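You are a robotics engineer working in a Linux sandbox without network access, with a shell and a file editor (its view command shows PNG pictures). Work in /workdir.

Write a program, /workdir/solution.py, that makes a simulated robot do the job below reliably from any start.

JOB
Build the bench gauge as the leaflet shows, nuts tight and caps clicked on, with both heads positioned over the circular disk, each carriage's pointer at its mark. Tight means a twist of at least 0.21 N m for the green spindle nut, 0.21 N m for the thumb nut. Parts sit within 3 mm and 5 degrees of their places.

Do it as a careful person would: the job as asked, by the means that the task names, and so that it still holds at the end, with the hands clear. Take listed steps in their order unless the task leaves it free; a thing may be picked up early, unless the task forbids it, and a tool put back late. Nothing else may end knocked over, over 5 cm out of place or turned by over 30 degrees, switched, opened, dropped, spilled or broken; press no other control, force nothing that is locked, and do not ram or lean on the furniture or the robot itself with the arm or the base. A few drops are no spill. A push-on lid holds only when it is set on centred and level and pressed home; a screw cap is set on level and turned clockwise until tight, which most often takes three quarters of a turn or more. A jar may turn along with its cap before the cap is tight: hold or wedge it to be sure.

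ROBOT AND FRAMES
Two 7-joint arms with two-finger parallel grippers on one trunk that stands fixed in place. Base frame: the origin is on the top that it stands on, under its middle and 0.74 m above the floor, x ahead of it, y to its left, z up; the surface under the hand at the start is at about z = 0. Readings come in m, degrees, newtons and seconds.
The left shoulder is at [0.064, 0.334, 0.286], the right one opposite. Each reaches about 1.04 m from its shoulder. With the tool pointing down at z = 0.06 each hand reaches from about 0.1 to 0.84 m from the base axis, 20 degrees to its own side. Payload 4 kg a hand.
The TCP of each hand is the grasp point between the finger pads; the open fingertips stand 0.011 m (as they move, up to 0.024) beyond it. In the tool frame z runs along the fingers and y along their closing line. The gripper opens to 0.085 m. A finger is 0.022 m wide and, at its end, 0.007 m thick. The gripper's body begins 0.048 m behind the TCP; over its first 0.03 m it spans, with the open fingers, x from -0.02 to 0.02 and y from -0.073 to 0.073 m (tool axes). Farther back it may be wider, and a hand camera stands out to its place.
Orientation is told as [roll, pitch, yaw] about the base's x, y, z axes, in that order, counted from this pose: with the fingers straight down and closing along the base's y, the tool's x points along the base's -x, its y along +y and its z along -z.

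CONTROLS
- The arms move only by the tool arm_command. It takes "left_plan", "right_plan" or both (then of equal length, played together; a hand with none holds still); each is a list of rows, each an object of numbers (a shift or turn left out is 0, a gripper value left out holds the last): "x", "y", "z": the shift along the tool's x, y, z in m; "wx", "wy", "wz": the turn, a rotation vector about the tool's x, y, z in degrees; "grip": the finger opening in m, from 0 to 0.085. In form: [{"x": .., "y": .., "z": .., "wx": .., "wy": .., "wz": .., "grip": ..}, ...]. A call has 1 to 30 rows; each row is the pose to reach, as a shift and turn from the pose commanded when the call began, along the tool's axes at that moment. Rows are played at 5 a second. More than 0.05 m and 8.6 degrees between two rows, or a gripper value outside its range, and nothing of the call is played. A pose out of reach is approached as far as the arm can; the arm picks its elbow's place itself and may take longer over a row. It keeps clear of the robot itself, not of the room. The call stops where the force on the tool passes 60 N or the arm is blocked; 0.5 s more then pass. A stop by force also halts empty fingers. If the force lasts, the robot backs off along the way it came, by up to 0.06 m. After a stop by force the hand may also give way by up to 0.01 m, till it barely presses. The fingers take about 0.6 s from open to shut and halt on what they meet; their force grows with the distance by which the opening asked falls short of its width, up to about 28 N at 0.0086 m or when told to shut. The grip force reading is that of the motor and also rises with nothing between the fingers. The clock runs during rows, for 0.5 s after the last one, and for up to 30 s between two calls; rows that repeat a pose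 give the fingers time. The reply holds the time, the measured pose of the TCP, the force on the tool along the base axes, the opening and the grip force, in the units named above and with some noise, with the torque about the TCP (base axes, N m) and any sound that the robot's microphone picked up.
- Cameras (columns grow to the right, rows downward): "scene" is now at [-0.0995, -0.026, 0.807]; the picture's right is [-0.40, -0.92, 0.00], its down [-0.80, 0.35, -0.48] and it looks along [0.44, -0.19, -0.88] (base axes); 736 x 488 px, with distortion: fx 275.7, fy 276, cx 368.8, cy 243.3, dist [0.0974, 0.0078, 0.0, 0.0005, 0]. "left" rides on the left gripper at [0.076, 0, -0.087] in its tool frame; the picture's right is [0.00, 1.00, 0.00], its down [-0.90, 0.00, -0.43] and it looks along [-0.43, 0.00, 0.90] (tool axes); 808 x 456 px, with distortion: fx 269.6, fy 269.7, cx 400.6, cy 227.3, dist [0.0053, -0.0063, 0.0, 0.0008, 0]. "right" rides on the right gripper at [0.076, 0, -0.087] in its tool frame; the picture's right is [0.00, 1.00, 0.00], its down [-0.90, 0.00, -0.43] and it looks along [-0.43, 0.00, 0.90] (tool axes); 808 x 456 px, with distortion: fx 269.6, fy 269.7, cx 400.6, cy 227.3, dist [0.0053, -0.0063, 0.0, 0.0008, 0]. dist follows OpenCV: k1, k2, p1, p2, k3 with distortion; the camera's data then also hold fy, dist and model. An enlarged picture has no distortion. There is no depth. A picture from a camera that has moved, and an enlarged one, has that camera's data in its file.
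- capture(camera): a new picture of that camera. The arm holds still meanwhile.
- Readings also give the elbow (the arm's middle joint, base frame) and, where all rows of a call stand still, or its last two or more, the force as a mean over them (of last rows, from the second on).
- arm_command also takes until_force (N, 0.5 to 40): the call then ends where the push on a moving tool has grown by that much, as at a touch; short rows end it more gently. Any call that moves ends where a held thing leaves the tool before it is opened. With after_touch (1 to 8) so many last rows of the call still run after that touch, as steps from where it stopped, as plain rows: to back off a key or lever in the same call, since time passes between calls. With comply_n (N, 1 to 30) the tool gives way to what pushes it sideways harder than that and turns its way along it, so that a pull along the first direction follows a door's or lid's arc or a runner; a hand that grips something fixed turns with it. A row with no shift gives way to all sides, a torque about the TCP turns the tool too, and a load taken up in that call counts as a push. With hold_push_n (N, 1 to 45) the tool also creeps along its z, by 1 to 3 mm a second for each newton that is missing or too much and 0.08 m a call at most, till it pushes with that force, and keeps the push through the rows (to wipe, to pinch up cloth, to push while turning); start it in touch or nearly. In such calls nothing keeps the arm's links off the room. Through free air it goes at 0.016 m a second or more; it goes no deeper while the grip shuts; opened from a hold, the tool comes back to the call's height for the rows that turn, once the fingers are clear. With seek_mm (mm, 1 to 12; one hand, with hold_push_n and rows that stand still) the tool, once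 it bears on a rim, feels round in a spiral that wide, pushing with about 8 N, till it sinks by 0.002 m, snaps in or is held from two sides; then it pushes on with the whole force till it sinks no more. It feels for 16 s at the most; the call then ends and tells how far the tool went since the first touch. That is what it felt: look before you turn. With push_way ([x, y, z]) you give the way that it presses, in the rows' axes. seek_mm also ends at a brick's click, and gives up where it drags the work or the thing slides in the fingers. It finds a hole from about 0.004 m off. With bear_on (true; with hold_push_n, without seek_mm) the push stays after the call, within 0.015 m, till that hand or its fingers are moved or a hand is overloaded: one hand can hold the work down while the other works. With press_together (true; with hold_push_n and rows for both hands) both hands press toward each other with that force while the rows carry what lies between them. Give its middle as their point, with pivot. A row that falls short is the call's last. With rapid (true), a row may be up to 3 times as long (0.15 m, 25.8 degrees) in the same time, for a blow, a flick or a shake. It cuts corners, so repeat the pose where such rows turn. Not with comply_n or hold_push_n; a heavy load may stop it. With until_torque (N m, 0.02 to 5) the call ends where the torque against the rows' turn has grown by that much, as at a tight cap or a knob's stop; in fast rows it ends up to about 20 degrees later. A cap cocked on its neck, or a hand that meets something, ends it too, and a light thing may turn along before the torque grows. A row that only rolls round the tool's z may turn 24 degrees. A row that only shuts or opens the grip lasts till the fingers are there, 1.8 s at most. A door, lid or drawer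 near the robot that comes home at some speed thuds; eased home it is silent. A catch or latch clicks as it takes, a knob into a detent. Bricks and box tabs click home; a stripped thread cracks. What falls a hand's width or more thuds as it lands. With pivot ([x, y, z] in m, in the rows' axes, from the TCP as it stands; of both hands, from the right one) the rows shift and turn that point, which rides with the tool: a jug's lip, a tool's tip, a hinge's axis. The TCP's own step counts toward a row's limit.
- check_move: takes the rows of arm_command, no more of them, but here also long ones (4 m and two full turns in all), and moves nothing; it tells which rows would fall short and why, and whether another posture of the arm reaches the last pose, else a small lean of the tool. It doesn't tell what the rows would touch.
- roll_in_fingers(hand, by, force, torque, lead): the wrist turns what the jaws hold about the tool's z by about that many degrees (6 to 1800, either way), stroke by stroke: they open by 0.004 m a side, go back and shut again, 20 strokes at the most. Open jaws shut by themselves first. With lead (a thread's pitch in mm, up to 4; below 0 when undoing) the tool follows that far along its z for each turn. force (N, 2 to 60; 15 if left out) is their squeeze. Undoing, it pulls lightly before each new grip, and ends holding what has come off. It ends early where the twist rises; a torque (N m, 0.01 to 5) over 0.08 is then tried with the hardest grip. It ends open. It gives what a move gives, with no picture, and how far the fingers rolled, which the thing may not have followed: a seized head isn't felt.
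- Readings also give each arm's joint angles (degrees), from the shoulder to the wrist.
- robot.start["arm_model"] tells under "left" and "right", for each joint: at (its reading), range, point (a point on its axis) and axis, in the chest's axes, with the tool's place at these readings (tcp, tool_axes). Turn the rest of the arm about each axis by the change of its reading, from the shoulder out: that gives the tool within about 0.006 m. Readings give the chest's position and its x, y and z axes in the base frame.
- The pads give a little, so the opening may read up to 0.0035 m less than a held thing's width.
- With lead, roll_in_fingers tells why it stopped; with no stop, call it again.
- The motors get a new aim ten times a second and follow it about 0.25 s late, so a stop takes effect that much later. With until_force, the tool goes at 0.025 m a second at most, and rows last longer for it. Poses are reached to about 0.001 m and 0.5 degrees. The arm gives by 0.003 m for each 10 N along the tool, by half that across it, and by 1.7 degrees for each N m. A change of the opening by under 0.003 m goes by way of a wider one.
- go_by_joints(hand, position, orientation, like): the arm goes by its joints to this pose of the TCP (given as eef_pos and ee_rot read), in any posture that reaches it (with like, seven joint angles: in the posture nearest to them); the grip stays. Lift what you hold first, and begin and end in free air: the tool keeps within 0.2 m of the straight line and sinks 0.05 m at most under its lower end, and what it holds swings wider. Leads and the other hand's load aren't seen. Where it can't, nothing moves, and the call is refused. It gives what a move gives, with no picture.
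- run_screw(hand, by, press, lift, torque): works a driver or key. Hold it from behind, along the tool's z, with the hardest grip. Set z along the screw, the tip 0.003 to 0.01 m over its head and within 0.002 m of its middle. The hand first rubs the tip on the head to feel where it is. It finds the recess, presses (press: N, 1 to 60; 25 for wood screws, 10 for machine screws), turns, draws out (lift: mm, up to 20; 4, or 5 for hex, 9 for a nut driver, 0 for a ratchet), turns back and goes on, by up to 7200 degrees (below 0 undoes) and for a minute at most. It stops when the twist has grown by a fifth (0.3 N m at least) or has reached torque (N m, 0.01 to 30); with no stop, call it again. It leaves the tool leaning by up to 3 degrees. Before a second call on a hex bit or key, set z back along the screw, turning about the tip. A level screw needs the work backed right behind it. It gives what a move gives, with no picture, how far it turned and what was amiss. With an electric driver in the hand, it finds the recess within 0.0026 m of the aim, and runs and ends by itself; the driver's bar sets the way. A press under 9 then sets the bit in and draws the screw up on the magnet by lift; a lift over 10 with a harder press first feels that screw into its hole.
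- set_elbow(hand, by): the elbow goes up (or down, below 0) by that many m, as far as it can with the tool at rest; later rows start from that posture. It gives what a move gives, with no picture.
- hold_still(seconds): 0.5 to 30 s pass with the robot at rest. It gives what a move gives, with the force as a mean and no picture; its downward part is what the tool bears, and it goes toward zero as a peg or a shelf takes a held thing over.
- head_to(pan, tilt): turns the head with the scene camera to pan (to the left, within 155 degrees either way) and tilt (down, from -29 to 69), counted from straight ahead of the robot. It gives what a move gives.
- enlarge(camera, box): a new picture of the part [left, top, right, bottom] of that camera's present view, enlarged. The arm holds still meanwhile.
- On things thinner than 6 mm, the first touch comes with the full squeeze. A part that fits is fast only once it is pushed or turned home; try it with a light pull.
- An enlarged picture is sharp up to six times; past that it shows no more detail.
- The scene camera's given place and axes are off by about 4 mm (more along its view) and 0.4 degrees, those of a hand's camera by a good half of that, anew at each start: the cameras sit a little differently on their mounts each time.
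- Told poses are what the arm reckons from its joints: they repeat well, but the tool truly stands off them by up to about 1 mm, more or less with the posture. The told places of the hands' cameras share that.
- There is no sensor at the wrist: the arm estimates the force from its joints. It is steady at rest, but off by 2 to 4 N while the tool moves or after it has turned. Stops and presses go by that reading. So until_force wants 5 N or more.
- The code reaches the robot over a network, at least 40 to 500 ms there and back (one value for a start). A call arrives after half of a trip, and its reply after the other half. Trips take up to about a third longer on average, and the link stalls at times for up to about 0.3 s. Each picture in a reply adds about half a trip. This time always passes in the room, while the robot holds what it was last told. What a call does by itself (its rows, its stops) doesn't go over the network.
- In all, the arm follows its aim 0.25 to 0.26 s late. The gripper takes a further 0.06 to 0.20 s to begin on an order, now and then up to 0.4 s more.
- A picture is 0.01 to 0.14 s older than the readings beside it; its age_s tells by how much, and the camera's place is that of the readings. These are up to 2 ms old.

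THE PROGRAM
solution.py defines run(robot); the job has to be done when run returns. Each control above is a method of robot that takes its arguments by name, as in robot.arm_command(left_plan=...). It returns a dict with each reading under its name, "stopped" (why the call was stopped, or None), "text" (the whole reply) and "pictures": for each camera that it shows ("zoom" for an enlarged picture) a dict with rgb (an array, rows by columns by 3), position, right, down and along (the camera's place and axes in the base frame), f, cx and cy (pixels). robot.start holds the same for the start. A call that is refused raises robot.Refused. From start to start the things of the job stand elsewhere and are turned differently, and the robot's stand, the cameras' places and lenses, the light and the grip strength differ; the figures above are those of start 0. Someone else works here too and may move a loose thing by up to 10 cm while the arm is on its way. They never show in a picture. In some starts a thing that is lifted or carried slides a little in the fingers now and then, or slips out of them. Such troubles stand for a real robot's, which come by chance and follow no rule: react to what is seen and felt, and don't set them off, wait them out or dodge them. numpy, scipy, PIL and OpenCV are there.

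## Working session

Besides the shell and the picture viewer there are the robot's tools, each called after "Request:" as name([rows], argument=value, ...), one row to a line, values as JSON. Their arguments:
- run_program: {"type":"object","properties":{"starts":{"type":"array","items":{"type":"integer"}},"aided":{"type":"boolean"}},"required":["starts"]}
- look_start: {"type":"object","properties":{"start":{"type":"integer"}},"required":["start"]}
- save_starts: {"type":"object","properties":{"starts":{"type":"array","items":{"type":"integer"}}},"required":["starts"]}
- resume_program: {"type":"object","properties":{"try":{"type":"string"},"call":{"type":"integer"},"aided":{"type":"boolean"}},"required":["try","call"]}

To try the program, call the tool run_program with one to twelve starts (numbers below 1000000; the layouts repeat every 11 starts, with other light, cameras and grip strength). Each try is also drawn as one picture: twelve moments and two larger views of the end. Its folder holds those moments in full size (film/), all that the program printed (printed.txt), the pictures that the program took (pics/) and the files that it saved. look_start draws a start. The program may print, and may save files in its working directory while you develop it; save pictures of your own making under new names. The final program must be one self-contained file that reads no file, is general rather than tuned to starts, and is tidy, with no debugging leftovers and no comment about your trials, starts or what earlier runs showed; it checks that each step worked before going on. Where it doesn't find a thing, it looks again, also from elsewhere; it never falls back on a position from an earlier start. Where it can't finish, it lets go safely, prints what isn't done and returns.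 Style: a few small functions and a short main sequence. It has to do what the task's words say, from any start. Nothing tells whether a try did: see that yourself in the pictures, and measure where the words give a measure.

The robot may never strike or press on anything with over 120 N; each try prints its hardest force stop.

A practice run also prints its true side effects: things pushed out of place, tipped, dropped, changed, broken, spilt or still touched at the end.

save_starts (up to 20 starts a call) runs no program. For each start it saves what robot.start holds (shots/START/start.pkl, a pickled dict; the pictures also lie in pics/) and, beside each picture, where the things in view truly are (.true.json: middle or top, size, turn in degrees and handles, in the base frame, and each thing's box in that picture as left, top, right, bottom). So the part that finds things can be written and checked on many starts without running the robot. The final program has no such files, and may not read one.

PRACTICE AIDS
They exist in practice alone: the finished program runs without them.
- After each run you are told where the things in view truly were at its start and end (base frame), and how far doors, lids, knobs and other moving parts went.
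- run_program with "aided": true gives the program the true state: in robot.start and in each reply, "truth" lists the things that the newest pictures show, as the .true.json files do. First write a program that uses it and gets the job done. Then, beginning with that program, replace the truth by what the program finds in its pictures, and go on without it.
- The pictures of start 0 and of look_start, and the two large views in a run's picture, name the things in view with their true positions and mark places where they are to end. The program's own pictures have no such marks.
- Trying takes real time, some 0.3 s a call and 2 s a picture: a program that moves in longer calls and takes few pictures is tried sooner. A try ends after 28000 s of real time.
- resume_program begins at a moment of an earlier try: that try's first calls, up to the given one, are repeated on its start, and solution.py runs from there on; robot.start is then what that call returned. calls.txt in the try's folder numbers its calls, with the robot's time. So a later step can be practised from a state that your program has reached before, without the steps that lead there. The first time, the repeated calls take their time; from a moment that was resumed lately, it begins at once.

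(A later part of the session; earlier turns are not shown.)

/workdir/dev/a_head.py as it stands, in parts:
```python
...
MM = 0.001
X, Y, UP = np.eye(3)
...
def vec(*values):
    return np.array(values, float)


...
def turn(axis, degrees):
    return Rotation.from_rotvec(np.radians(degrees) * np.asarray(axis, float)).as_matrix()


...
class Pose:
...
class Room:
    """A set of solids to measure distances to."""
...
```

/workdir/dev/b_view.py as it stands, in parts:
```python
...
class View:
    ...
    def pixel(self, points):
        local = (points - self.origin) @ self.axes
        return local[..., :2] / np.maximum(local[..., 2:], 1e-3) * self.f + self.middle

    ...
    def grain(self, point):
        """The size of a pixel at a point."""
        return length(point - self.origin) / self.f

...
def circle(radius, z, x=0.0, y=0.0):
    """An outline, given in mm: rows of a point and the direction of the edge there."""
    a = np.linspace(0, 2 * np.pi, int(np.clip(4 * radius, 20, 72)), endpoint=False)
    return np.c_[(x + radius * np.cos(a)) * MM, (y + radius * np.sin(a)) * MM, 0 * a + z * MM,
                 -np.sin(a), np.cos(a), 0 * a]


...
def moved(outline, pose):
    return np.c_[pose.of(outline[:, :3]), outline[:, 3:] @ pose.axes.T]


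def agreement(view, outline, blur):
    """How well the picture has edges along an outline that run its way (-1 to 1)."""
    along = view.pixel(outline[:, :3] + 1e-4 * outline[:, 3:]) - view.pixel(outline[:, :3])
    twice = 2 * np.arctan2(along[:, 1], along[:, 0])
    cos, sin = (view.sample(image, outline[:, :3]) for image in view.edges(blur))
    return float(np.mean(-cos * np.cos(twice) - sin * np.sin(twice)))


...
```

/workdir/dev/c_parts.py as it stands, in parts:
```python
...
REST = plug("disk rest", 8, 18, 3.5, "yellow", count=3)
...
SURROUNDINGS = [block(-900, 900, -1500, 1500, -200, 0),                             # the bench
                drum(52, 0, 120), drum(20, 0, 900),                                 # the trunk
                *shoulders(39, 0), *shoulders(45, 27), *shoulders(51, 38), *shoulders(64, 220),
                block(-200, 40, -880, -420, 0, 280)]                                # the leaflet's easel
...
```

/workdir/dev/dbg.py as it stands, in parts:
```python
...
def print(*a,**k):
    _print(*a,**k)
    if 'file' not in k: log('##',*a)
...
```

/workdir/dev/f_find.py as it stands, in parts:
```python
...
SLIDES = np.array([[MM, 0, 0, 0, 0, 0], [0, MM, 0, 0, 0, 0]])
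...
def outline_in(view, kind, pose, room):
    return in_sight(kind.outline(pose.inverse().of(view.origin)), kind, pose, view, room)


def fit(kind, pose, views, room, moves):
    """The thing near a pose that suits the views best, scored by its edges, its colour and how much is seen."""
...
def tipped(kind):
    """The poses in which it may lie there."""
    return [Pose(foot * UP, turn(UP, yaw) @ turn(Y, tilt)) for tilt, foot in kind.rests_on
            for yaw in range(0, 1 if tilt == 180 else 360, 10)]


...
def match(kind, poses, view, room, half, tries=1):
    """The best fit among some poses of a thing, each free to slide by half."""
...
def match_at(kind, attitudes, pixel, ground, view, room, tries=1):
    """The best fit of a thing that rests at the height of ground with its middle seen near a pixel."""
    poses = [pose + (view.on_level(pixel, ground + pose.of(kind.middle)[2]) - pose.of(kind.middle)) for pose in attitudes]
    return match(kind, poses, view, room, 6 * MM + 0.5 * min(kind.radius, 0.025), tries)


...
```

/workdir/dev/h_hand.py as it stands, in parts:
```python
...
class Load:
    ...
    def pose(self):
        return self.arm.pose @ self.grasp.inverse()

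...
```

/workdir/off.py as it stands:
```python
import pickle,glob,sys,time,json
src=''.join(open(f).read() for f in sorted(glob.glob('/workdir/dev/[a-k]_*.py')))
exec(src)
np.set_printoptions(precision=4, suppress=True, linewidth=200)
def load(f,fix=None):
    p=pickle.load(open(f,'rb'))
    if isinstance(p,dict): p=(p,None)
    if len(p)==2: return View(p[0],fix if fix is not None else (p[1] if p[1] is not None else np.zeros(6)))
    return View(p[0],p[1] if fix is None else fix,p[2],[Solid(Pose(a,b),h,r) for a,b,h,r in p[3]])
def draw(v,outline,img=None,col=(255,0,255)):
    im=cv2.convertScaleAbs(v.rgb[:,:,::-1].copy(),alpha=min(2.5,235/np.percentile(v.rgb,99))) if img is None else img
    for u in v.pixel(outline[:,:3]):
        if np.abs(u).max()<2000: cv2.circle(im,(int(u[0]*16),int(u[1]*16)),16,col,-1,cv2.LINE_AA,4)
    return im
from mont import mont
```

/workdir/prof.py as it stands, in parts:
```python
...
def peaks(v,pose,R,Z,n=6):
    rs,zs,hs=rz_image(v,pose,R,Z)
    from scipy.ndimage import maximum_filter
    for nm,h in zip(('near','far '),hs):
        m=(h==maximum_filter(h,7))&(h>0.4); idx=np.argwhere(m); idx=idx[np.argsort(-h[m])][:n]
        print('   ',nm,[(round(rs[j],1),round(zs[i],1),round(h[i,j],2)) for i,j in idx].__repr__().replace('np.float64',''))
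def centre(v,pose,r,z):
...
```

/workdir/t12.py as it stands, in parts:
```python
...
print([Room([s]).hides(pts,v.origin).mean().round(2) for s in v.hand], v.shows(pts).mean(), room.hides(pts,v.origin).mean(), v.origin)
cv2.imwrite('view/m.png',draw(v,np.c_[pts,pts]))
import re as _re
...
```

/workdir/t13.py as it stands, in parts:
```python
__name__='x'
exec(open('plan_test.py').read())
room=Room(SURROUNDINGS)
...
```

Request:
run_program(starts=[11,12,13,14,15,16,17,18,19,20,21,22])

```text
start 11: the program ran to its end; ended at 2054 s after 1038 calls; force stops 0; side effects: none; picture: runs/026_start11/film.png
truly, at the start (base frame, m): brass spacer ring middle [0.482, -0.212, 0.005], turned 149.0 degrees; small turntable middle [0.433, -0.516, 0.014], turned -126.0 degrees; disk rest middle [0.25, -0.442, 0.009], turned 99.0 degrees; disk rest middle [0.502, -0.307, 0.009], turned -5.0 degrees; disk rest middle [0.276, -0.391, 0.009], turned 25.0 degrees; small circular disk middle [0.389, 0.133, 0.01], turned 87.0 degrees; clamp collar middle [0.482, -0.028, 0.005], turned -81.0 degrees; small arm head middle [0.228, 0.144, 0.055], turned -18.0 degrees; head bracket middle [0.253, -0.649, 0.006], turned 51.0 degrees; small sensor head middle [0.212, 0.248, 0.049], turned 138.0 degrees; green spindle nut middle [0.463, -0.134, 0.008], turned -65.0 degrees; thumb nut middle [0.286, 0.134, 0.008], turned 56.0 degrees; lamp cap middle [0.454, -0.286, 0.011], turned -76.0 degrees; thumb nut middle [0.453, 0.233, 0.008], turned -12.0 degrees; filter cap middle [0.446, -0.081, 0.011], turned -32.0 degrees; blue carriage middle [0.248, -0.035, 0.148], slid to 0.0 (shut 0.0, open 0.105)
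truly, at the end (base frame, m): brass spacer ring middle [0.324, -0.17, 0.045], turned 164.0 degrees; small turntable middle [0.325, -0.17, 0.064], turned -30.0 degrees; disk rest middle [0.35, -0.128, 0.069], turned 174.0 degrees; disk rest middle [0.276, -0.17, 0.069], turned -7.0 degrees; disk rest middle [0.35, -0.213, 0.069], turned 25.0 degrees; small circular disk middle [0.326, -0.17, 0.088], turned 57.0 degrees; clamp collar middle [0.326, -0.17, 0.103], turned -81.0 degrees; head bracket middle [0.283, -0.213, 0.16], turned 90.0 degrees; small arm head middle [0.325, -0.212, 0.159], turned -14.0 degrees; head bracket middle [0.283, -0.127, 0.16], turned 90.0 degrees; small sensor head middle [0.325, -0.128, 0.153], turned 146.0 degrees; green spindle nut middle [0.325, -0.17, 0.115], turned -144.0 degrees; thumb nut middle [0.249, -0.212, 0.173], turned 10.0 degrees; lamp cap middle [0.325, -0.212, 0.217], turned -57.0 degrees; thumb nut middle [0.249, -0.127, 0.173], turned -38.0 degrees; filter cap middle [0.325, -0.128, 0.205], turned -31.0 degrees
truly, parts that move: blue carriage slides from 0 (shut) to 105 (open) mm: 0 at the start, 0 to 94.8 on the way, 92.4 at the end; red carriage slides from 0 (shut) to 105 (open) mm: 0 at the start, 0 to 93.8 on the way, 93.2 at the end
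the right arm stopped: stopped in row 9 (right hand): the held thing left the tool; the commanded pose is now the measured one
the sensor head is not where it was
the sensor head is not where it was
the sensor head is not where it was
the sensor head is not where it was
the sensor head is not where it was
the sensor head is not where it was
the sensor head is not where it was
The gauge is built.

start 12: the program ran to its end; ended at 1528 s after 790 calls; force stops 0; side effects: none; picture: runs/026_start12/film.png
truly, at the start (base frame, m): brass spacer ring middle [0.252, -0.538, 0.005], turned 79.0 degrees; small turntable middle [0.367, -0.652, 0.014], turned -7.0 degrees; disk rest middle [0.33, -0.547, 0.009], turned 55.0 degrees; disk rest middle [0.441, -0.52, 0.009], turned 148.0 degrees; disk rest middle [0.202, -0.684, 0.009], turned -38.0 degrees; small circular disk middle [0.389, 0.11, 0.01], turned 23.0 degrees; clamp collar middle [0.307, -0.459, 0.005], turned 112.0 degrees; head bracket middle [0.416, -0.462, 0.006], turned -78.0 degrees; small arm head middle [0.124, 0.09, 0.055], turned -159.0 degrees; small sensor head middle [0.247, 0.256, 0.019], turned 54.0 degrees; green spindle nut middle [0.461, -0.192, 0.008], turned -40.0 degrees; thumb nut middle [0.258, 0.039, 0.008], turned 44.0 degrees; lamp cap middle [0.472, -0.388, 0.011], turned -108.0 degrees; thumb nut middle [0.327, 0.239, 0.008], turned 67.0 degrees; filter cap middle [0.483, -0.074, 0.011], turned -83.0 degrees; blue carriage middle [0.248, -0.085, 0.148], slid to 0.0 (shut 0.0, open 0.105)
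truly, at the end (base frame, m): small turntable middle [0.325, -0.22, 0.064], turned 90.0 degrees; disk rest middle [0.35, -0.262, 0.069], turned 55.0 degrees; disk rest middle [0.276, -0.22, 0.069], turned 178.0 degrees; small circular disk middle [0.325, -0.22, 0.088], turned -23.0 degrees; clamp collar middle [0.325, -0.22, 0.103], turned 156.0 degrees; head bracket middle [0.283, -0.179, 0.16], turned 90.0 degrees; small arm head middle [0.325, -0.261, 0.159], turned 141.0 degrees; head bracket middle [0.283, -0.261, 0.16], turned 90.0 degrees; small sensor head middle [0.325, -0.178, 0.153], turned 155.0 degrees; green spindle nut middle [0.325, -0.22, 0.115], turned -82.0 degrees; thumb nut middle [0.249, -0.261, 0.173], turned -103.0 degrees; lamp cap middle [0.325, -0.261, 0.217], turned -78.0 degrees; thumb nut middle [0.249, -0.179, 0.173], turned 10.0 degrees; filter cap middle [0.325, -0.178, 0.205], turned -83.0 degrees; red carriage middle [0.248, -0.261, 0.148], slid to 0.0938 (shut 0.0, open 0.105); gauge leaflet middle [-0.046, -0.657, 0.133], turned 83.0 degrees
truly, parts that move: blue carriage slides from 0 (shut) to 105 (open) mm: 0 at the start, 0 to 94 on the way, 93.9 at the end; red carriage slides from 0 (shut) to 105 (open) mm: 0 at the start, 0 to 94 on the way, 93.8 at the end
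The gauge is built.

start 13: the program ran to its end; ended at 1583 s after 779 calls; force stops 0; side effects: none; picture: runs/026_start13/film.png
truly, at the start (base frame, m): brass spacer ring middle [0.486, -0.348, 0.005], turned 130.0 degrees; small turntable middle [0.41, -0.57, 0.014], turned 90.0 degrees; disk rest middle [0.31, -0.532, 0.009], turned 146.0 degrees; disk rest middle [0.152, -0.256, 0.009], turned 136.0 degrees; small circular disk middle [0.405, 0.017, 0.01], turned 67.0 degrees; clamp collar middle [0.46, -0.256, 0.005], turned -114.0 degrees; head bracket middle [0.118, -0.606, 0.006], turned 20.0 degrees; small arm head middle [0.103, 0.069, 0.055], turned 170.0 degrees; head bracket middle [0.352, -0.753, 0.006], turned -9.0 degrees; small sensor head middle [0.175, 0.169, 0.049], turned -20.0 degrees; green spindle nut middle [0.483, -0.189, 0.008], turned 63.0 degrees; thumb nut middle [0.281, 0.001, 0.008], turned 14.0 degrees; lamp cap middle [0.461, -0.428, 0.011], turned 62.0 degrees; thumb nut middle [0.371, 0.143, 0.008], turned -101.0 degrees; filter cap middle [0.417, -0.179, 0.011], turned -95.0 degrees; blue carriage middle [0.248, -0.135, 0.148], slid to 0.0 (shut 0.0, open 0.105)
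truly, at the end (base frame, m): brass spacer ring middle [0.326, -0.271, 0.045], turned 147.0 degrees; small turntable middle [0.325, -0.269, 0.064], turned 90.0 degrees; disk rest middle [0.276, -0.27, 0.069], turned -168.0 degrees; disk rest middle [0.349, -0.312, 0.069], turned 112.0 degrees; small circular disk middle [0.326, -0.27, 0.088], turned 36.0 degrees; clamp collar middle [0.326, -0.27, 0.103], turned -116.0 degrees; head bracket middle [0.283, -0.313, 0.16], turned 90.0 degrees; small arm head middle [0.325, -0.313, 0.159], turned 81.0 degrees; head bracket middle [0.283, -0.229, 0.16], turned 90.0 degrees; small sensor head middle [0.325, -0.228, 0.153], turned -81.0 degrees; green spindle nut middle [0.325, -0.27, 0.115], turned 14.0 degrees; thumb nut middle [0.249, -0.313, 0.173], turned -51.0 degrees; lamp cap middle [0.325, -0.313, 0.217], turned 78.0 degrees; thumb nut middle [0.249, -0.229, 0.173], turned -169.0 degrees; filter cap middle [0.325, -0.228, 0.205], turned -80.0 degrees; red carriage middle [0.248, -0.313, 0.148], slid to 0.0923 (shut 0.0, open 0.105)
truly, parts that move: blue carriage slides from 0 (shut) to 105 (open) mm: 0 at the start, 0 to 94.2 on the way, 93.7 at the end; red carriage slides from 0 (shut) to 105 (open) mm: 0 at the start, 0 to 92.3 on the way, 92.3 at the end
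the disk rest sits askew in the fingers
there is no way to carry the disk rest
there is no way to carry the disk rest
there is no way to carry the disk rest
there is no way to carry the disk rest
The gauge is built.

start 14: the program ran to its end; ended at 1555 s after 787 calls; force stops 0; side effects: none; picture: runs/026_start14/film.png
truly, at the start (base frame, m): brass spacer ring middle [0.43, -0.449, 0.005], turned 11.0 degrees; small turntable middle [0.333, -0.614, 0.014], turned 13.0 degrees; disk rest middle [0.162, -0.638, 0.009], turned 100.0 degrees; disk rest middle [0.174, -0.68, 0.009], turned -133.0 degrees; disk rest middle [0.46, -0.155, 0.009], turned 162.0 degrees; small circular disk middle [0.431, 0.069, 0.01], turned -174.0 degrees; clamp collar middle [0.442, -0.536, 0.005], turned 69.0 degrees; head bracket middle [0.138, -0.385, 0.006], turned -180.0 degrees; small arm head middle [0.204, -0.003, 0.055], turned 152.0 degrees; head bracket middle [0.191, -0.533, 0.006], turned -17.0 degrees; small sensor head middle [0.146, 0.121, 0.06], turned 139.0 degrees; green spindle nut middle [0.495, -0.23, 0.008], turned -10.0 degrees; thumb nut middle [0.271, 0.087, 0.008], turned -129.0 degrees; lamp cap middle [0.463, -0.357, 0.011], turned 161.0 degrees; thumb nut middle [0.295, 0.23, 0.008], turned -141.0 degrees; filter cap middle [0.479, -0.056, 0.011], turned -169.0 degrees
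truly, at the end (base frame, m): brass spacer ring middle [0.324, -0.22, 0.045], turned 36.0 degrees; small turntable middle [0.325, -0.22, 0.064], turned 89.0 degrees; disk rest middle [0.349, -0.264, 0.069], turned -103.0 degrees; disk rest middle [0.276, -0.219, 0.069], turned -153.0 degrees; small circular disk middle [0.325, -0.219, 0.088], turned 156.0 degrees; clamp collar middle [0.325, -0.22, 0.103], turned 114.0 degrees; head bracket middle [0.283, -0.177, 0.16], turned 90.0 degrees; small arm head middle [0.325, -0.262, 0.159], turned 77.0 degrees; head bracket middle [0.283, -0.262, 0.16], turned 90.0 degrees; small sensor head middle [0.325, -0.177, 0.153], turned 64.0 degrees; green spindle nut middle [0.325, -0.22, 0.115], turned -45.0 degrees; thumb nut middle [0.249, -0.262, 0.173], turned -164.0 degrees; lamp cap middle [0.325, -0.262, 0.217], turned 178.0 degrees; thumb nut middle [0.249, -0.177, 0.173], turned 155.0 degrees; filter cap middle [0.325, -0.177, 0.205], turned -169.0 degrees; red carriage middle [0.248, -0.262, 0.148], slid to 0.0924 (shut 0.0, open 0.105)
truly, parts that move: red carriage slides from 0 (shut) to 105 (open) mm: 92.4 at the start, 92.4 to 92.4 on the way, 92.4 at the end
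the fingers did not get the head bracket
the head bracket left the fingers
The gauge is built.

start 15: the program ran to its end; ended at 1551 s after 789 calls; force stops 0; side effects: none; picture: runs/026_start15/film.png
truly, at the start (base frame, m): brass spacer ring middle [0.475, -0.363, 0.005], turned 89.0 degrees; small turntable middle [0.404, -0.488, 0.014], turned 23.0 degrees; disk rest middle [0.329, -0.601, 0.009], turned -158.0 degrees; disk rest middle [0.242, -0.51, 0.009], turned -74.0 degrees; small circular disk middle [0.421, 0.135, 0.01], turned 151.0 degrees; clamp collar middle [0.417, 0.0, 0.005], turned 1.0 degrees; head bracket middle [0.072, -0.166, 0.006], turned 60.0 degrees; small arm head middle [0.2, 0.004, 0.055], turned 176.0 degrees; head bracket middle [0.423, -0.679, 0.006], turned 119.0 degrees; small sensor head middle [0.124, 0.162, 0.049], turned 14.0 degrees; green spindle nut middle [0.499, -0.179, 0.008], turned 113.0 degrees; thumb nut middle [0.302, 0.008, 0.008], turned -81.0 degrees; lamp cap middle [0.449, -0.242, 0.011], turned 45.0 degrees; thumb nut middle [0.293, 0.122, 0.008], turned 126.0 degrees; filter cap middle [0.46, -0.126, 0.011], turned 46.0 degrees; blue carriage middle [0.248, -0.085, 0.148], slid to 0.0 (shut 0.0, open 0.105)
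truly, at the end (base frame, m): brass spacer ring middle [0.324, -0.22, 0.045], turned 101.0 degrees; small turntable middle [0.325, -0.22, 0.064], turned 89.0 degrees; disk rest middle [0.276, -0.219, 0.069], turned -113.0 degrees; disk rest middle [0.349, -0.262, 0.069], turned -76.0 degrees; small circular disk middle [0.326, -0.219, 0.088], turned 120.0 degrees; clamp collar middle [0.325, -0.219, 0.103], turned -16.0 degrees; head bracket middle [0.283, -0.261, 0.16], turned 90.0 degrees; small arm head middle [0.325, -0.26, 0.159], turned 101.0 degrees; head bracket middle [0.283, -0.178, 0.16], turned 90.0 degrees; small sensor head middle [0.325, -0.177, 0.153], turned -106.0 degrees; green spindle nut middle [0.325, -0.22, 0.115], turned 55.0 degrees; thumb nut middle [0.249, -0.178, 0.173], turned -152.0 degrees; lamp cap middle [0.325, -0.26, 0.217], turned 45.0 degrees; thumb nut middle [0.249, -0.261, 0.173], turned 55.0 degrees; filter cap middle [0.325, -0.177, 0.205], turned 46.0 degrees; red carriage middle [0.248, -0.261, 0.148], slid to 0.0937 (shut 0.0, open 0.105)
truly, parts that move: blue carriage slides from 0 (shut) to 105 (open) mm: 0 at the start, 0 to 94.4 on the way, 93.1 at the end; red carriage slides from 0 (shut) to 105 (open) mm: 0 at the start, 0 to 94.9 on the way, 93.7 at the end
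the right arm stopped: stopped in row 19 (right hand): the held thing left the tool; the commanded pose is now the measured one
The gauge is built.

start 16: the program ran to its end; ended at 1699 s after 830 calls; force stops 0; side effects: none; picture: runs/026_start16/film.png
truly, at the start (base frame, m): brass spacer ring middle [0.439, -0.339, 0.005], turned -160.0 degrees; small turntable middle [0.409, -0.494, 0.014], turned -95.0 degrees; disk rest middle [0.166, -0.483, 0.009], turned -113.0 degrees; disk rest middle [0.344, -0.598, 0.009], turned -152.0 degrees; disk rest middle [0.083, -0.247, 0.009], turned -9.0 degrees; small circular disk middle [0.413, 0.12, 0.01], turned 84.0 degrees; clamp collar middle [0.433, -0.024, 0.005], turned 26.0 degrees; head bracket middle [0.114, -0.111, 0.006], turned -105.0 degrees; small arm head middle [0.225, 0.014, 0.055], turned -162.0 degrees; head bracket middle [0.225, -0.636, 0.006], turned 179.0 degrees; small sensor head middle [0.123, 0.112, 0.049], turned 30.0 degrees; green spindle nut middle [0.492, -0.212, 0.008], turned -7.0 degrees; thumb nut middle [0.314, 0.015, 0.008], turned -5.0 degrees; lamp cap middle [0.46, -0.272, 0.011], turned 155.0 degrees; thumb nut middle [0.3, 0.153, 0.008], turned 50.0 degrees; filter cap middle [0.482, -0.151, 0.011], turned 93.0 degrees
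truly, at the end (base frame, m): brass spacer ring middle [0.325, -0.22, 0.045], turned -149.0 degrees; small turntable middle [0.325, -0.22, 0.064], turned -28.0 degrees; disk rest middle [0.351, -0.261, 0.069], turned -112.0 degrees; disk rest middle [0.276, -0.221, 0.069], turned -105.0 degrees; small circular disk middle [0.325, -0.22, 0.088], turned 53.0 degrees; clamp collar middle [0.325, -0.22, 0.103], turned -19.0 degrees; head bracket middle [0.283, -0.262, 0.16], turned 90.0 degrees; small arm head middle [0.325, -0.262, 0.159], turned 139.0 degrees; head bracket middle [0.283, -0.178, 0.16], turned 90.0 degrees; small sensor head middle [0.325, -0.178, 0.153], turned 30.0 degrees; green spindle nut middle [0.325, -0.22, 0.115], turned -56.0 degrees; thumb nut middle [0.249, -0.178, 0.173], turned -55.0 degrees; lamp cap middle [0.325, -0.262, 0.217], turned 156.0 degrees; thumb nut middle [0.249, -0.262, 0.173], turned -19.0 degrees; filter cap middle [0.325, -0.178, 0.205], turned 93.0 degrees; red carriage middle [0.248, -0.262, 0.148], slid to 0.0928 (shut 0.0, open 0.105)
truly, parts that move: red carriage slides from 0 (shut) to 105 (open) mm: 92.8 at the start, 92.8 to 92.8 on the way, 92.8 at the end
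The gauge is built.

start 17: the program ran to its end; ended at 1835 s after 980 calls; force stops 0; side effects: none; picture: runs/026_start17/film.png
truly, at the start (base frame, m): brass spacer ring middle [0.481, -0.347, 0.005], turned 4.0 degrees; small turntable middle [0.37, -0.581, 0.014], turned 51.0 degrees; disk rest middle [0.131, -0.365, 0.009], turned -131.0 degrees; disk rest middle [0.274, -0.707, 0.009], turned 174.0 degrees; disk rest middle [0.096, -0.241, 0.009], turned -19.0 degrees; small circular disk middle [0.442, 0.019, 0.01], turned 86.0 degrees; clamp collar middle [0.498, -0.458, 0.005], turned -98.0 degrees; head bracket middle [0.23, -0.518, 0.006], turned -178.0 degrees; small arm head middle [0.223, 0.079, 0.067], turned 177.0 degrees; head bracket middle [0.098, -0.142, 0.006], turned -27.0 degrees; small sensor head middle [0.188, 0.219, 0.049], turned -126.0 degrees; green spindle nut middle [0.467, -0.161, 0.008], turned 137.0 degrees; thumb nut middle [0.265, 0.021, 0.008], turned -104.0 degrees; lamp cap middle [0.48, -0.239, 0.011], turned -27.0 degrees; thumb nut middle [0.329, 0.183, 0.008], turned 111.0 degrees; filter cap middle [0.465, -0.09, 0.011], turned 97.0 degrees
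truly, at the end (base frame, m): brass spacer ring middle [0.325, -0.22, 0.045], turned 18.0 degrees; small turntable middle [0.325, -0.22, 0.064], turned 89.0 degrees; disk rest middle [0.348, -0.262, 0.069], turned -120.0 degrees; small circular disk middle [0.325, -0.22, 0.088], turned 71.0 degrees; clamp collar middle [0.325, -0.219, 0.103], turned -69.0 degrees; head bracket middle [0.283, -0.177, 0.16], turned 90.0 degrees; small arm head middle [0.325, -0.262, 0.159], turned 150.0 degrees; head bracket middle [0.283, -0.262, 0.16], turned 90.0 degrees; small sensor head middle [0.325, -0.177, 0.153], turned 173.0 degrees; green spindle nut middle [0.325, -0.22, 0.115], turned 60.0 degrees; thumb nut middle [0.249, -0.177, 0.173], turned -83.0 degrees; lamp cap middle [0.325, -0.262, 0.217], turned -26.0 degrees; thumb nut middle [0.249, -0.262, 0.173], turned 3.0 degrees; filter cap middle [0.325, -0.177, 0.205], turned 97.0 degrees; gauge leaflet middle [0.028, -0.681, 0.133], turned 94.0 degrees; red carriage middle [0.248, -0.262, 0.148], slid to 0.0926 (shut 0.0, open 0.105)
truly, parts that move: red carriage slides from 0 (shut) to 105 (open) mm: 92.6 at the start, 92.6 to 92.6 on the way, 92.6 at the end
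the right arm stopped: stopped in row 12 (right hand): the held thing left the tool; the commanded pose is now the measured one
the right arm stopped: stopped in row 18 (right hand): the held thing left the tool; the commanded pose is now the measured one
The gauge is built.

start 18: the program ran to its end; ended at 1732 s after 801 calls; force stops 0; side effects: none; picture: runs/026_start18/film.png
truly, at the start (base frame, m): brass spacer ring middle [0.476, -0.328, 0.005], turned 91.0 degrees; small turntable middle [0.395, -0.594, 0.014], turned 42.0 degrees; disk rest middle [0.302, -0.478, 0.009], turned -96.0 degrees; disk rest middle [0.263, -0.476, 0.009], turned 13.0 degrees; small circular disk middle [0.382, 0.076, 0.01], turned -55.0 degrees; clamp collar middle [0.439, -0.472, 0.005], turned -10.0 degrees; head bracket middle [0.004, -0.22, 0.006], turned -85.0 degrees; small arm head middle [0.113, 0.133, 0.055], turned 67.0 degrees; head bracket middle [0.187, -0.564, 0.006], turned -86.0 degrees; small sensor head middle [0.104, 0.191, 0.049], turned -7.0 degrees; green spindle nut middle [0.467, -0.149, 0.008], turned -46.0 degrees; thumb nut middle [0.25, 0.024, 0.008], turned -139.0 degrees; lamp cap middle [0.447, -0.414, 0.011], turned 64.0 degrees; thumb nut middle [0.234, 0.19, 0.008], turned -159.0 degrees; filter cap middle [0.435, -0.089, 0.011], turned 151.0 degrees; red carriage middle [0.248, -0.355, 0.148], slid to 0.0 (shut 0.0, open 0.105)
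truly, at the end (base frame, m): brass spacer ring middle [0.324, -0.22, 0.045], turned 105.0 degrees; small turntable middle [0.325, -0.22, 0.064], turned 89.0 degrees; disk rest middle [0.349, -0.263, 0.069], turned -4.0 degrees; small circular disk middle [0.326, -0.22, 0.088], turned -86.0 degrees; clamp collar middle [0.325, -0.22, 0.103], turned 20.0 degrees; head bracket middle [0.283, -0.26, 0.16], turned 90.0 degrees; small arm head middle [0.326, -0.26, 0.159], turned -8.0 degrees; head bracket middle [0.284, -0.178, 0.16], turned 90.0 degrees; small sensor head middle [0.326, -0.178, 0.153], turned -31.0 degrees; green spindle nut middle [0.325, -0.22, 0.115], turned -97.0 degrees; thumb nut middle [0.249, -0.178, 0.173], turned 99.0 degrees; lamp cap middle [0.326, -0.26, 0.217], turned 94.0 degrees; thumb nut middle [0.249, -0.261, 0.173], turned 133.0 degrees; filter cap middle [0.326, -0.178, 0.205], turned 152.0 degrees; red carriage middle [0.248, -0.261, 0.148], slid to 0.0943 (shut 0.0, open 0.105); gauge leaflet middle [-0.017, -0.65, 0.133], turned 90.0 degrees
truly, parts that move: red carriage slides from 0 (shut) to 105 (open) mm: 0 at the start, 0 to 94.3 on the way, 94.3 at the end; blue carriage slides from 0 (shut) to 105 (open) mm: 0 at the start, 0 to 95.3 on the way, 92.8 at the end
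The gauge is built.

start 19: the program ran to its end; ended at 1234 s after 532 calls; force stops 0; side effects: none; picture: runs/026_start19/film.png
truly, at the start (base frame, m): brass spacer ring middle [0.246, -0.487, 0.005], turned 6.0 degrees; small turntable middle [0.392, -0.506, 0.014], turned 96.0 degrees; disk rest middle [0.221, -0.693, 0.009], turned -95.0 degrees; disk rest middle [0.37, -0.681, 0.009], turned 68.0 degrees; small circular disk middle [0.365, 0.069, 0.01], turned 107.0 degrees; clamp collar middle [0.453, -0.151, 0.005], turned 135.0 degrees; head bracket middle [0.203, -0.591, 0.006], turned 74.0 degrees; small arm head middle [0.114, 0.017, 0.055], turned -100.0 degrees; head bracket middle [0.131, -0.166, 0.006], turned -6.0 degrees; small sensor head middle [0.112, 0.157, 0.049], turned -112.0 degrees; green spindle nut middle [0.45, -0.25, 0.008], turned -162.0 degrees; thumb nut middle [0.152, -0.042, 0.008], turned -175.0 degrees; lamp cap middle [0.439, -0.305, 0.011], turned -137.0 degrees; thumb nut middle [0.253, 0.129, 0.008], turned 125.0 degrees; filter cap middle [0.457, -0.078, 0.011], turned -155.0 degrees; red carriage middle [0.248, -0.355, 0.148], slid to 0.0 (shut 0.0, open 0.105)
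truly, at the end (base frame, m): small turntable middle [0.326, -0.22, 0.064], turned 90.0 degrees; disk rest middle [0.115, -0.426, 0.009], turned 177.0 degrees; disk rest middle [0.221, -0.693, 0.009], turned -95.0 degrees; disk rest middle [0.46, -0.38, 0.009], turned 67.0 degrees; small circular disk middle [0.365, 0.069, 0.01], turned 107.0 degrees; clamp collar middle [0.453, -0.151, 0.005], turned 135.0 degrees; head bracket middle [0.203, -0.591, 0.006], turned 74.0 degrees; small arm head middle [0.114, 0.017, 0.055], turned -100.0 degrees; head bracket middle [0.131, -0.166, 0.006], turned -6.0 degrees; small sensor head middle [0.112, 0.157, 0.049], turned -112.0 degrees; green spindle nut middle [0.45, -0.25, 0.008], turned -162.0 degrees; thumb nut middle [0.152, -0.042, 0.008], turned -175.0 degrees; lamp cap middle [0.439, -0.305, 0.011], turned -137.0 degrees; thumb nut middle [0.253, 0.129, 0.008], turned 125.0 degrees; filter cap middle [0.457, -0.078, 0.011], turned -155.0 degrees; red carriage middle [0.248, -0.355, 0.148], slid to 0.0 (shut 0.0, open 0.105)
truly, parts that move: red carriage slides from 0 (shut) to 105 (open) mm: 0 at the start, 0 to 0 on the way, 0 at the end; blue carriage slides from 0 (shut) to 105 (open) mm: 0 at the start, 0 to 0 on the way, 0 at the end
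the right arm stopped: stopped in row 10 (right hand): the held thing left the tool; the commanded pose is now the measured one
the right arm stopped: stopped in row 15 (right hand): the held thing left the tool; the commanded pose is now the measured one
the right arm stopped: stopped in row 8 (right hand): the held thing left the tool; the commanded pose is now the measured one
the disk rest did not go on
the disk rest did not go on
the disk rest did not go on
the disk rest did not go on
the disk rest did not go on
the disk rest did not go on
the disk rest lies tipped over
Not done: disk rests and all that follows, because the disk rest could not be fitted.

start 20: the program ran to its end; ended at 1495 s after 780 calls; force stops 0; side effects: none; picture: runs/026_start20/film.png
truly, at the start (base frame, m): brass spacer ring middle [0.472, -0.313, 0.005], turned 79.0 degrees; small turntable middle [0.41, -0.613, 0.014], turned 51.0 degrees; disk rest middle [0.25, -0.627, 0.009], turned -34.0 degrees; disk rest middle [0.186, -0.639, 0.009], turned -150.0 degrees; disk rest middle [0.146, -0.262, 0.009], turned -124.0 degrees; small circular disk middle [0.429, 0.064, 0.01], turned -105.0 degrees; clamp collar middle [0.49, -0.248, 0.005], turned 77.0 degrees; head bracket middle [0.281, -0.51, 0.006], turned -173.0 degrees; small arm head middle [0.144, 0.062, 0.066], turned 142.0 degrees; small sensor head middle [0.22, 0.187, 0.049], turned 176.0 degrees; green spindle nut middle [0.441, -0.076, 0.008], turned 71.0 degrees; thumb nut middle [0.321, 0.051, 0.008], turned -79.0 degrees; lamp cap middle [0.372, -0.482, 0.011], turned -32.0 degrees; thumb nut middle [0.269, 0.068, 0.008], turned -82.0 degrees; filter cap middle [0.492, -0.181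, 0.011], turned 148.0 degrees; red carriage middle [0.248, -0.355, 0.148], slid to 0.0 (shut 0.0, open 0.105)
truly, at the end (base frame, m): brass spacer ring middle [0.325, -0.219, 0.045], turned 81.0 degrees; small turntable middle [0.325, -0.22, 0.064], turned 91.0 degrees; disk rest middle [0.276, -0.221, 0.069], turned 27.0 degrees; disk rest middle [0.35, -0.262, 0.069], turned -123.0 degrees; small circular disk middle [0.325, -0.22, 0.088], turned -135.0 degrees; clamp collar middle [0.325, -0.22, 0.103], turned 77.0 degrees; head bracket middle [0.283, -0.178, 0.16], turned 90.0 degrees; small arm head middle [0.324, -0.262, 0.159], turned 32.0 degrees; head bracket middle [0.283, -0.262, 0.16], turned 90.0 degrees; small sensor head middle [0.325, -0.178, 0.153], turned 116.0 degrees; green spindle nut middle [0.325, -0.22, 0.115], turned 16.0 degrees; thumb nut middle [0.249, -0.178, 0.173], turned -122.0 degrees; lamp cap middle [0.324, -0.262, 0.217], turned -22.0 degrees; thumb nut middle [0.249, -0.262, 0.173], turned -125.0 degrees; filter cap middle [0.325, -0.178, 0.205], turned 162.0 degrees; gauge leaflet middle [0.01, -0.628, 0.133], turned 84.0 degrees
truly, parts that move: red carriage slides from 0 (shut) to 105 (open) mm: 0 at the start, 0 to 94.9 on the way, 92.7 at the end; blue carriage slides from 0 (shut) to 105 (open) mm: 0 at the start, 0 to 93.1 on the way, 93.1 at the end
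the fingers did not get the disk rest
The gauge is built.

start 21: the program ran to its end; ended at 1786 s after 818 calls; force stops 0; side effects: none; picture: runs/026_start21/film.png
truly, at the start (base frame, m): brass spacer ring middle [0.458, -0.305, 0.005], turned 90.0 degrees; small turntable middle [0.426, -0.564, 0.014], turned -151.0 degrees; disk rest middle [0.24, -0.553, 0.009], turned -49.0 degrees; disk rest middle [0.503, -0.419, 0.009], turned 94.0 degrees; disk rest middle [0.246, -0.501, 0.009], turned 149.0 degrees; small circular disk middle [0.407, 0.097, 0.01], turned -48.0 degrees; clamp collar middle [0.478, -0.23, 0.005], turned 67.0 degrees; head bracket middle [0.284, -0.665, 0.006], turned -24.0 degrees; small arm head middle [0.13, 0.125, 0.055], turned 9.0 degrees; head bracket middle [0.169, -0.528, 0.006], turned -176.0 degrees; small sensor head middle [0.201, 0.239, 0.049], turned -49.0 degrees; green spindle nut middle [0.461, -0.11, 0.008], turned -148.0 degrees; thumb nut middle [0.146, -0.127, 0.008], turned 68.0 degrees; lamp cap middle [0.35, -0.447, 0.011], turned -63.0 degrees; thumb nut middle [0.275, 0.172, 0.008], turned 91.0 degrees; filter cap middle [0.473, -0.054, 0.011], turned 101.0 degrees
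truly, at the end (base frame, m): brass spacer ring middle [0.324, -0.22, 0.045], turned 105.0 degrees; small turntable middle [0.325, -0.22, 0.064], turned -148.0 degrees; disk rest middle [0.348, -0.176, 0.069], turned 43.0 degrees; disk rest middle [0.276, -0.222, 0.069], turned 111.0 degrees; disk rest middle [0.351, -0.262, 0.069], turned 136.0 degrees; small circular disk middle [0.326, -0.22, 0.088], turned -78.0 degrees; clamp collar middle [0.325, -0.22, 0.103], turned 60.0 degrees; head bracket middle [0.284, -0.179, 0.16], turned 90.0 degrees; small arm head middle [0.326, -0.263, 0.159], turned 8.0 degrees; head bracket middle [0.284, -0.263, 0.16], turned 89.0 degrees; small sensor head middle [0.326, -0.178, 0.153], turned -109.0 degrees; green spindle nut middle [0.325, -0.22, 0.115], turned 149.0 degrees; thumb nut middle [0.249, -0.263, 0.173], turned 104.0 degrees; lamp cap middle [0.326, -0.263, 0.217], turned 11.0 degrees; thumb nut middle [0.249, -0.179, 0.173], turned 25.0 degrees; filter cap middle [0.326, -0.178, 0.205], turned 101.0 degrees
the fingers did not get the clamp collar
The gauge is built.

start 22: the program ran to its end; ended at 1526 s after 769 calls; force stops 0; side effects: none; picture: runs/026_start22/film.png
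truly, at the start (base frame, m): brass spacer ring middle [0.482, -0.212, 0.005], turned 149.0 degrees; small turntable middle [0.433, -0.516, 0.014], turned -126.0 degrees; disk rest middle [0.25, -0.442, 0.009], turned 99.0 degrees; disk rest middle [0.502, -0.307, 0.009], turned -5.0 degrees; disk rest middle [0.276, -0.391, 0.009], turned 25.0 degrees; small circular disk middle [0.389, 0.133, 0.01], turned 87.0 degrees; clamp collar middle [0.482, -0.028, 0.005], turned -81.0 degrees; head bracket middle [0.14, -0.439, 0.006], turned 89.0 degrees; small arm head middle [0.228, 0.144, 0.055], turned -18.0 degrees; head bracket middle [0.253, -0.649, 0.006], turned 51.0 degrees; small sensor head middle [0.212, 0.248, 0.049], turned 138.0 degrees; green spindle nut middle [0.463, -0.134, 0.008], turned -65.0 degrees; thumb nut middle [0.286, 0.134, 0.008], turned 56.0 degrees; lamp cap middle [0.454, -0.286, 0.011], turned -76.0 degrees; thumb nut middle [0.453, 0.233, 0.008], turned -12.0 degrees; filter cap middle [0.446, -0.081, 0.011], turned -32.0 degrees
truly, at the end (base frame, m): brass spacer ring middle [0.324, -0.17, 0.045], turned 170.0 degrees; small turntable middle [0.325, -0.17, 0.064], turned -151.0 degrees; disk rest middle [0.351, -0.128, 0.069], turned 174.0 degrees; disk rest middle [0.276, -0.169, 0.069], turned -7.0 degrees; disk rest middle [0.349, -0.213, 0.069], turned 25.0 degrees; small circular disk middle [0.326, -0.169, 0.088], turned 57.0 degrees; clamp collar middle [0.326, -0.17, 0.103], turned -81.0 degrees; head bracket middle [0.283, -0.212, 0.16], turned 90.0 degrees; small arm head middle [0.325, -0.212, 0.159], turned 11.0 degrees; head bracket middle [0.284, -0.128, 0.16], turned 90.0 degrees; small sensor head middle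 [0.326, -0.127, 0.153], turned 78.0 degrees; green spindle nut middle [0.325, -0.17, 0.115], turned -143.0 degrees; thumb nut middle [0.249, -0.212, 0.173], turned 18.0 degrees; lamp cap middle [0.325, -0.212, 0.217], turned -47.0 degrees; thumb nut middle [0.249, -0.128, 0.173], turned -31.0 degrees; filter cap middle [0.326, -0.127, 0.205], turned -32.0 degrees
the fingers did not get the turntable
the right arm stopped: stopped in row 9 (right hand): the held thing left the tool; the commanded pose is now the measured one
The gauge is built.
```

```bash
cd /workdir; cat lg.sh; sed -n '/===== disk rests/,$p' runs/026_start19/log.txt | grep -vE ' (check|arm_c|go_by) ' | sed 's/np.float64//g; s/array//g' | cut -c1-175 | awk '/ look /{printf "[%s] ",$4; next}{print}'
```

```text
#!/bin/bash
# lg.sh RUN [from-pattern]: the log without plain moves
sed -n "/${2:-.}/,\$p" runs/$1/log.txt | awk '/ look /{lk=$4; next} /^[0-9]+ [rl] (arm_c|go_by|check)/ && !/stopped in|heard|REFUSED|fall short/{next} {print (lk?"[v" lk "] ":"") $0; lk=""}' | sed -E 's/array\(//g; s/\)//g; s/  +/ /g; s/; the commanded pose is now the measured one//g; s/ \[.stopped: stopped in[^,]*//' | cut -c1-${3:-200}
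===== disk rests 375.4 747
[33] base turntable [ 324.6 -220.7   50. ] yaw -179.1 tilt 0.0 s 0.70 [0.2111 0.3715 0.    ]
[34] take disk rest [ 369.6 -680.     0. ] yaw 135.0 tilt 0.0 s 0.83 was disk rest [ 369.3 -680.5    0. ] yaw 135.0 tilt 0.0 s 0.73 right lean 15 0.03
## the right arm stopped: stopped in row 15 (right hand): the held thing left the tool; the commanded pose is now the measured one
[35] base turntable [ 324.5 -220.4   50. ] yaw 179.5 tilt 0.0 s 0.70 [-0.0822  0.2133  0.    ]
[36] [37] [38] [39] [40] measured disk rest [ 394.  -574.     8.3] yaw -113.1 tilt 89.9 s 0.70 was disk rest [ 387.1 -589.3    8. ] yaw 65.9 tilt 90.0 s 0.53
[41] take disk rest [ 393.7 -574.7    8.3] yaw -113.0 tilt 89.9 s 0.78 was disk rest [ 394.  -574.     8.3] yaw -113.4 tilt 89.9 s 0.53 right lean 30 0.03
## the right arm stopped: stopped in row 8 (right hand): the held thing left the tool; the commanded pose is now the measured one
[42] base turntable [ 324.5 -221.    50. ] yaw -179.5 tilt 0.0 s 0.69 [-0.0056 -0.5804  0.    ]
[43] [44] take disk rest [ 397.8 -500.2    0. ] yaw 150.0 tilt 0.0 s 0.62 was disk rest [ 398.7 -499.5    0. ] yaw 150.0 tilt 0.0 s 0.74 right lean 15 0.03
[45] inhand disk rest [(0.3, ([-0.3, -0. ,  0. ]), 0.0), (0.35, ([ 1.3, -0. , -3.1]), -7.1)]
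[46] inhand disk rest [(0.32, ([-0.8, -0. , -0. ]), 0.0), (0.34, ([-0.7,  0. ,  0. ]), 1.0)]
short disk rest [-2.0439  0.7244  5.6876]
## the disk rest did not go on
[47] inhand disk rest [(0.31, ([-1.9,  0. ,  0. ]), 0.0), (0.43, ([ 0.3, -0. , -2.2]), 2.2)]
[48] inhand disk rest [(0.45, ([-0.2, -0. ,  0. ]), 0.0), (0.5, ([-1. ,  0. ,  1.3]), 0.2)]
[49] base turntable [ 325.4 -220.8   50. ] yaw -179.1 tilt 0.0 s 0.70 [0.8778 0.1758 0.    ]
[50] take disk rest [ 459.5 -379.8    0. ] yaw 180.0 tilt 0.0 s 0.61 was disk rest [ 459.6 -379.4    0. ] yaw 180.0 tilt 0.0 s 0.74 right lean 15 0.03
[51] inhand disk rest [(0.45, ([-0.9,  0. , -0. ]), 0.0), (0.52, ([-0.2, -0. , -0.8]), 1.0)]
[52] inhand disk rest [(0.44, ([-0.2,  0. , -0. ]), 0.0), (0.5, ([ 0.6,  0. , -1.1]), 0.7)]
short disk rest [-0.3154 -0.2025  6.7236]
## the disk rest did not go on
[53] inhand disk rest [(0.36, ([-0.9,  0. , -0. ]), 0.0), (0.55, ([ 0.4, -0. , -3.1]), -2.0)]
[54] inhand disk rest [(0.5, ([-0.2, -0. ,  0. ]), 0.0), (0.54, ([-0.8,  0. ,  0.8]), -0.2)]
[55] base turntable [ 325.2 -220.6   50. ] yaw -178.9 tilt 0.0 s 0.71 [-0.1631  0.2815  0.    ]
[56] take disk rest [ 459.1 -380.2    0. ] yaw 180.0 tilt 0.0 s 0.62 was disk rest [ 460.1 -380.3    0. ] yaw 180.0 tilt 0.0 s 0.74 right lean 15 0.03
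[57] inhand disk rest [(0.37, ([-0.2,  0. , -0. ]), 0.0), (0.4, ([ 0.1,  0. , -0.7]), -0.9)]
[58] inhand disk rest [(0.31, ([-1.1, -0. , -0. ]), 0.0), (0.51, ([ 0.5, -0. , -2.9]), -0.7)]
short disk rest [-1.2648  0.9305  8.0524]
## the disk rest did not go on
[59] inhand disk rest [(0.39, ([-0.6,  0. ,  0. ]), 0.0), (0.43, ([ 0. , -0. , -2.7]), -9.1)]
[60] inhand disk rest [(0.44, ([-0.3, -0. ,  0. ]), 0.0), (0.52, ([-0.8,  0. ,  0.5]), -0.7)]
[61] [62] [63] [64] [65] [66] [67] [68] base turntable [ 325.4 -220.7   50. ] yaw -179.0 tilt 0.0 s 0.71 [ 0.1774 -0.106   0.    ]
[69] take disk rest [ 459.5 -380.3    0. ] yaw 180.0 tilt 0.0 s 0.61 was disk rest [ 460.3 -381.1    0. ] yaw 180.0 tilt 0.0 s 0.74 right lean 15 0.03
[70] inhand disk rest [(0.34, ([ 0.5,  0. , -0. ]), 0.0), (0.38, ([ 0.8,  0. , -1.9]), -7.6)]
[71] inhand disk rest [(0.47, ([-0.7,  0. ,  0. ]), 0.0), (0.5, ([-0.4, -0. , -0.4]), 0.3)]
short disk rest [-3.3107 -0.2419  5.2732]
## the disk rest did not go on
[72] inhand disk rest [(0.3, ([-2.4, -0. ,  0. ]), 0.0), (0.55, ([ 0.8,  0. , -3.9]), 1.5)]
[73] inhand disk rest [(0.51, ([-0.4, -0. ,  0. ]), 0.0), (0.54, ([-1. ,  0. ,  0.8]), -0.1)]
[74] base turntable [ 325.2 -220.7   50. ] yaw -179.1 tilt 0.0 s 0.70 [-0.1479  0.009   0.    ]
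[75] take disk rest [ 459.3 -380.2    0. ] yaw 180.0 tilt 0.0 s 0.62 was disk rest [ 460.7 -380.1    0. ] yaw 180.0 tilt 0.0 s 0.74 right lean 15 0.03
[76] inhand disk rest [(0.32, ([ 0.5, -0. ,  0. ]), 0.0), (0.4, ([ 1.7, -0. , -3.3]), -7.6)]
[77] inhand disk rest [(0.45, ([-0.4,  0. , -0. ]), 0.0), (0.49, ([ 0.3,  0. , -0.9]), 0.5)]
short disk rest [-0.002   0.1814  5.6756]
## the disk rest did not go on
[78] inhand disk rest [(0.14, ([ 0.1,  0. , -0. ]), 0.0), (0.56, ([ 0., -0., -3.]), 0.1)]
[79] inhand disk rest [(0.53, ([-0.8, -0. ,  0. ]), 0.0), (0.53, ([-1. , -0. ,  0.3]), -0.3)]
[80] base turntable [ 325.1 -220.6   50. ] yaw -178.9 tilt 0.0 s 0.69 [-0.1553  0.1047  0.    ]
[81] take disk rest [ 460.1 -380.1    0. ] yaw 180.0 tilt 0.0 s 0.61 was disk rest [ 460.2 -379.9    0. ] yaw 180.0 tilt 0.0 s 0.74 right lean 15 0.03
[82] inhand disk rest [(0.45, ([-0.3, -0. ,  0. ]), 0.0), (0.54, ([ 0.4,  0. , -0.8]), 0.9)]
[83] inhand disk rest [(0.46, ([-0.3, -0. ,  0. ]), 0.0), (0.52, ([ 0.6,  0. , -1.5]), -0.1)]
short disk rest [-2.3062  0.8312  6.4417]
## the disk rest did not go on
[84] inhand disk rest [(0.09, ([-0.3, -0. ,  0. ]), 0.0), (0.56, ([ 0.8,  0. , -4.2]), 1.0)]
[85] inhand disk rest [(0.35, ([-1., -0.,  0.]), 0.0), (0.41, ([-2.8, -0. ,  2.5]), -0.3)]
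[86] base turntable [ 325.4 -220.6   50. ] yaw -179.1 tilt 0.0 s 0.70 [ 0.3748 -0.0807  0.    ]
[87] ## the disk rest lies tipped over
## Not done: disk rests and all that follows, because the disk rest could not be fitted.
```

```bash
cd /workdir; cat > t14.py <<'EOF'
__name__='x'
exec(open('plan_test.py').read())
room=Room(SURROUNDINGS); ims=[]
def crop(v,p,ol,txt):
    u=v.pixel(p); h=int(0.016/v.grain(p)); s=330/(2*h)
    im=cv2.getRectSubPix(v.rgb,(2*h,2*h),tuple(map(float,u)))[:,:,::-1]
    im=cv2.convertScaleAbs(cv2.resize(im,(330,330),interpolation=cv2.INTER_CUBIC),alpha=min(2.5,245/np.percentile(im,99)))
    for q in v.pixel(ol[:,:3]): cv2.circle(im,tuple(np.int32(((q-u+h)*s)*16)),16,(255,0,255),-1,cv2.LINE_AA,4)
    cv2.putText(im,txt,(4,16),0,.5,(0,255,255),1); return [im]
kind=REST
for n,x,y in [(44,397.8,-500.2),(50,459.5,-379.8),(69,459.5,-380.3),(87,459.8,-380)]:
    v=load(f'runs/026_start19/v{n:03d}.pkl'); p=vec(x,y,0)*MM
    up=match(kind,[Pose(p)],v,room,0.008); tp=match_at(kind,tipped(kind),v.pixel(p+kind.middle),0,v,room)
    tu=fit(kind,up.pose@Pose(kind.height*UP,turn(Y,180)),[v],room,SLIDES)
    print(n,round(up.score,2),round(tp.score,2),round(tu.score,2),np.round([agreement(v,moved(circle(r,0),tu.pose),1.2) for r in np.arange(2.8,4.8,.2)],2))
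    ims+=crop(v,p+kind.middle,moved(outline_in(v,kind,tu.pose,room)[0],tu.pose),f'{n}')
cv2.imwrite('view/m.png',np.hstack(ims))
EOF
python t14.py
```

```text
44 0.61 0.7 0.7 [0.28 0.26 0.21 0.2  0.19 0.21 0.33 0.54 0.33 0.12]
50 0.61 0.7 0.7 [0.1  0.15 0.22 0.21 0.16 0.17 0.31 0.53 0.34 0.17]
69 0.6 0.7 0.7 [0.13 0.14 0.2  0.18 0.16 0.17 0.33 0.51 0.34 0.14]
87 0.62 0.71 0.71 [0.13 0.15 0.22 0.21 0.18 0.17 0.29 0.5  0.35 0.15]
```

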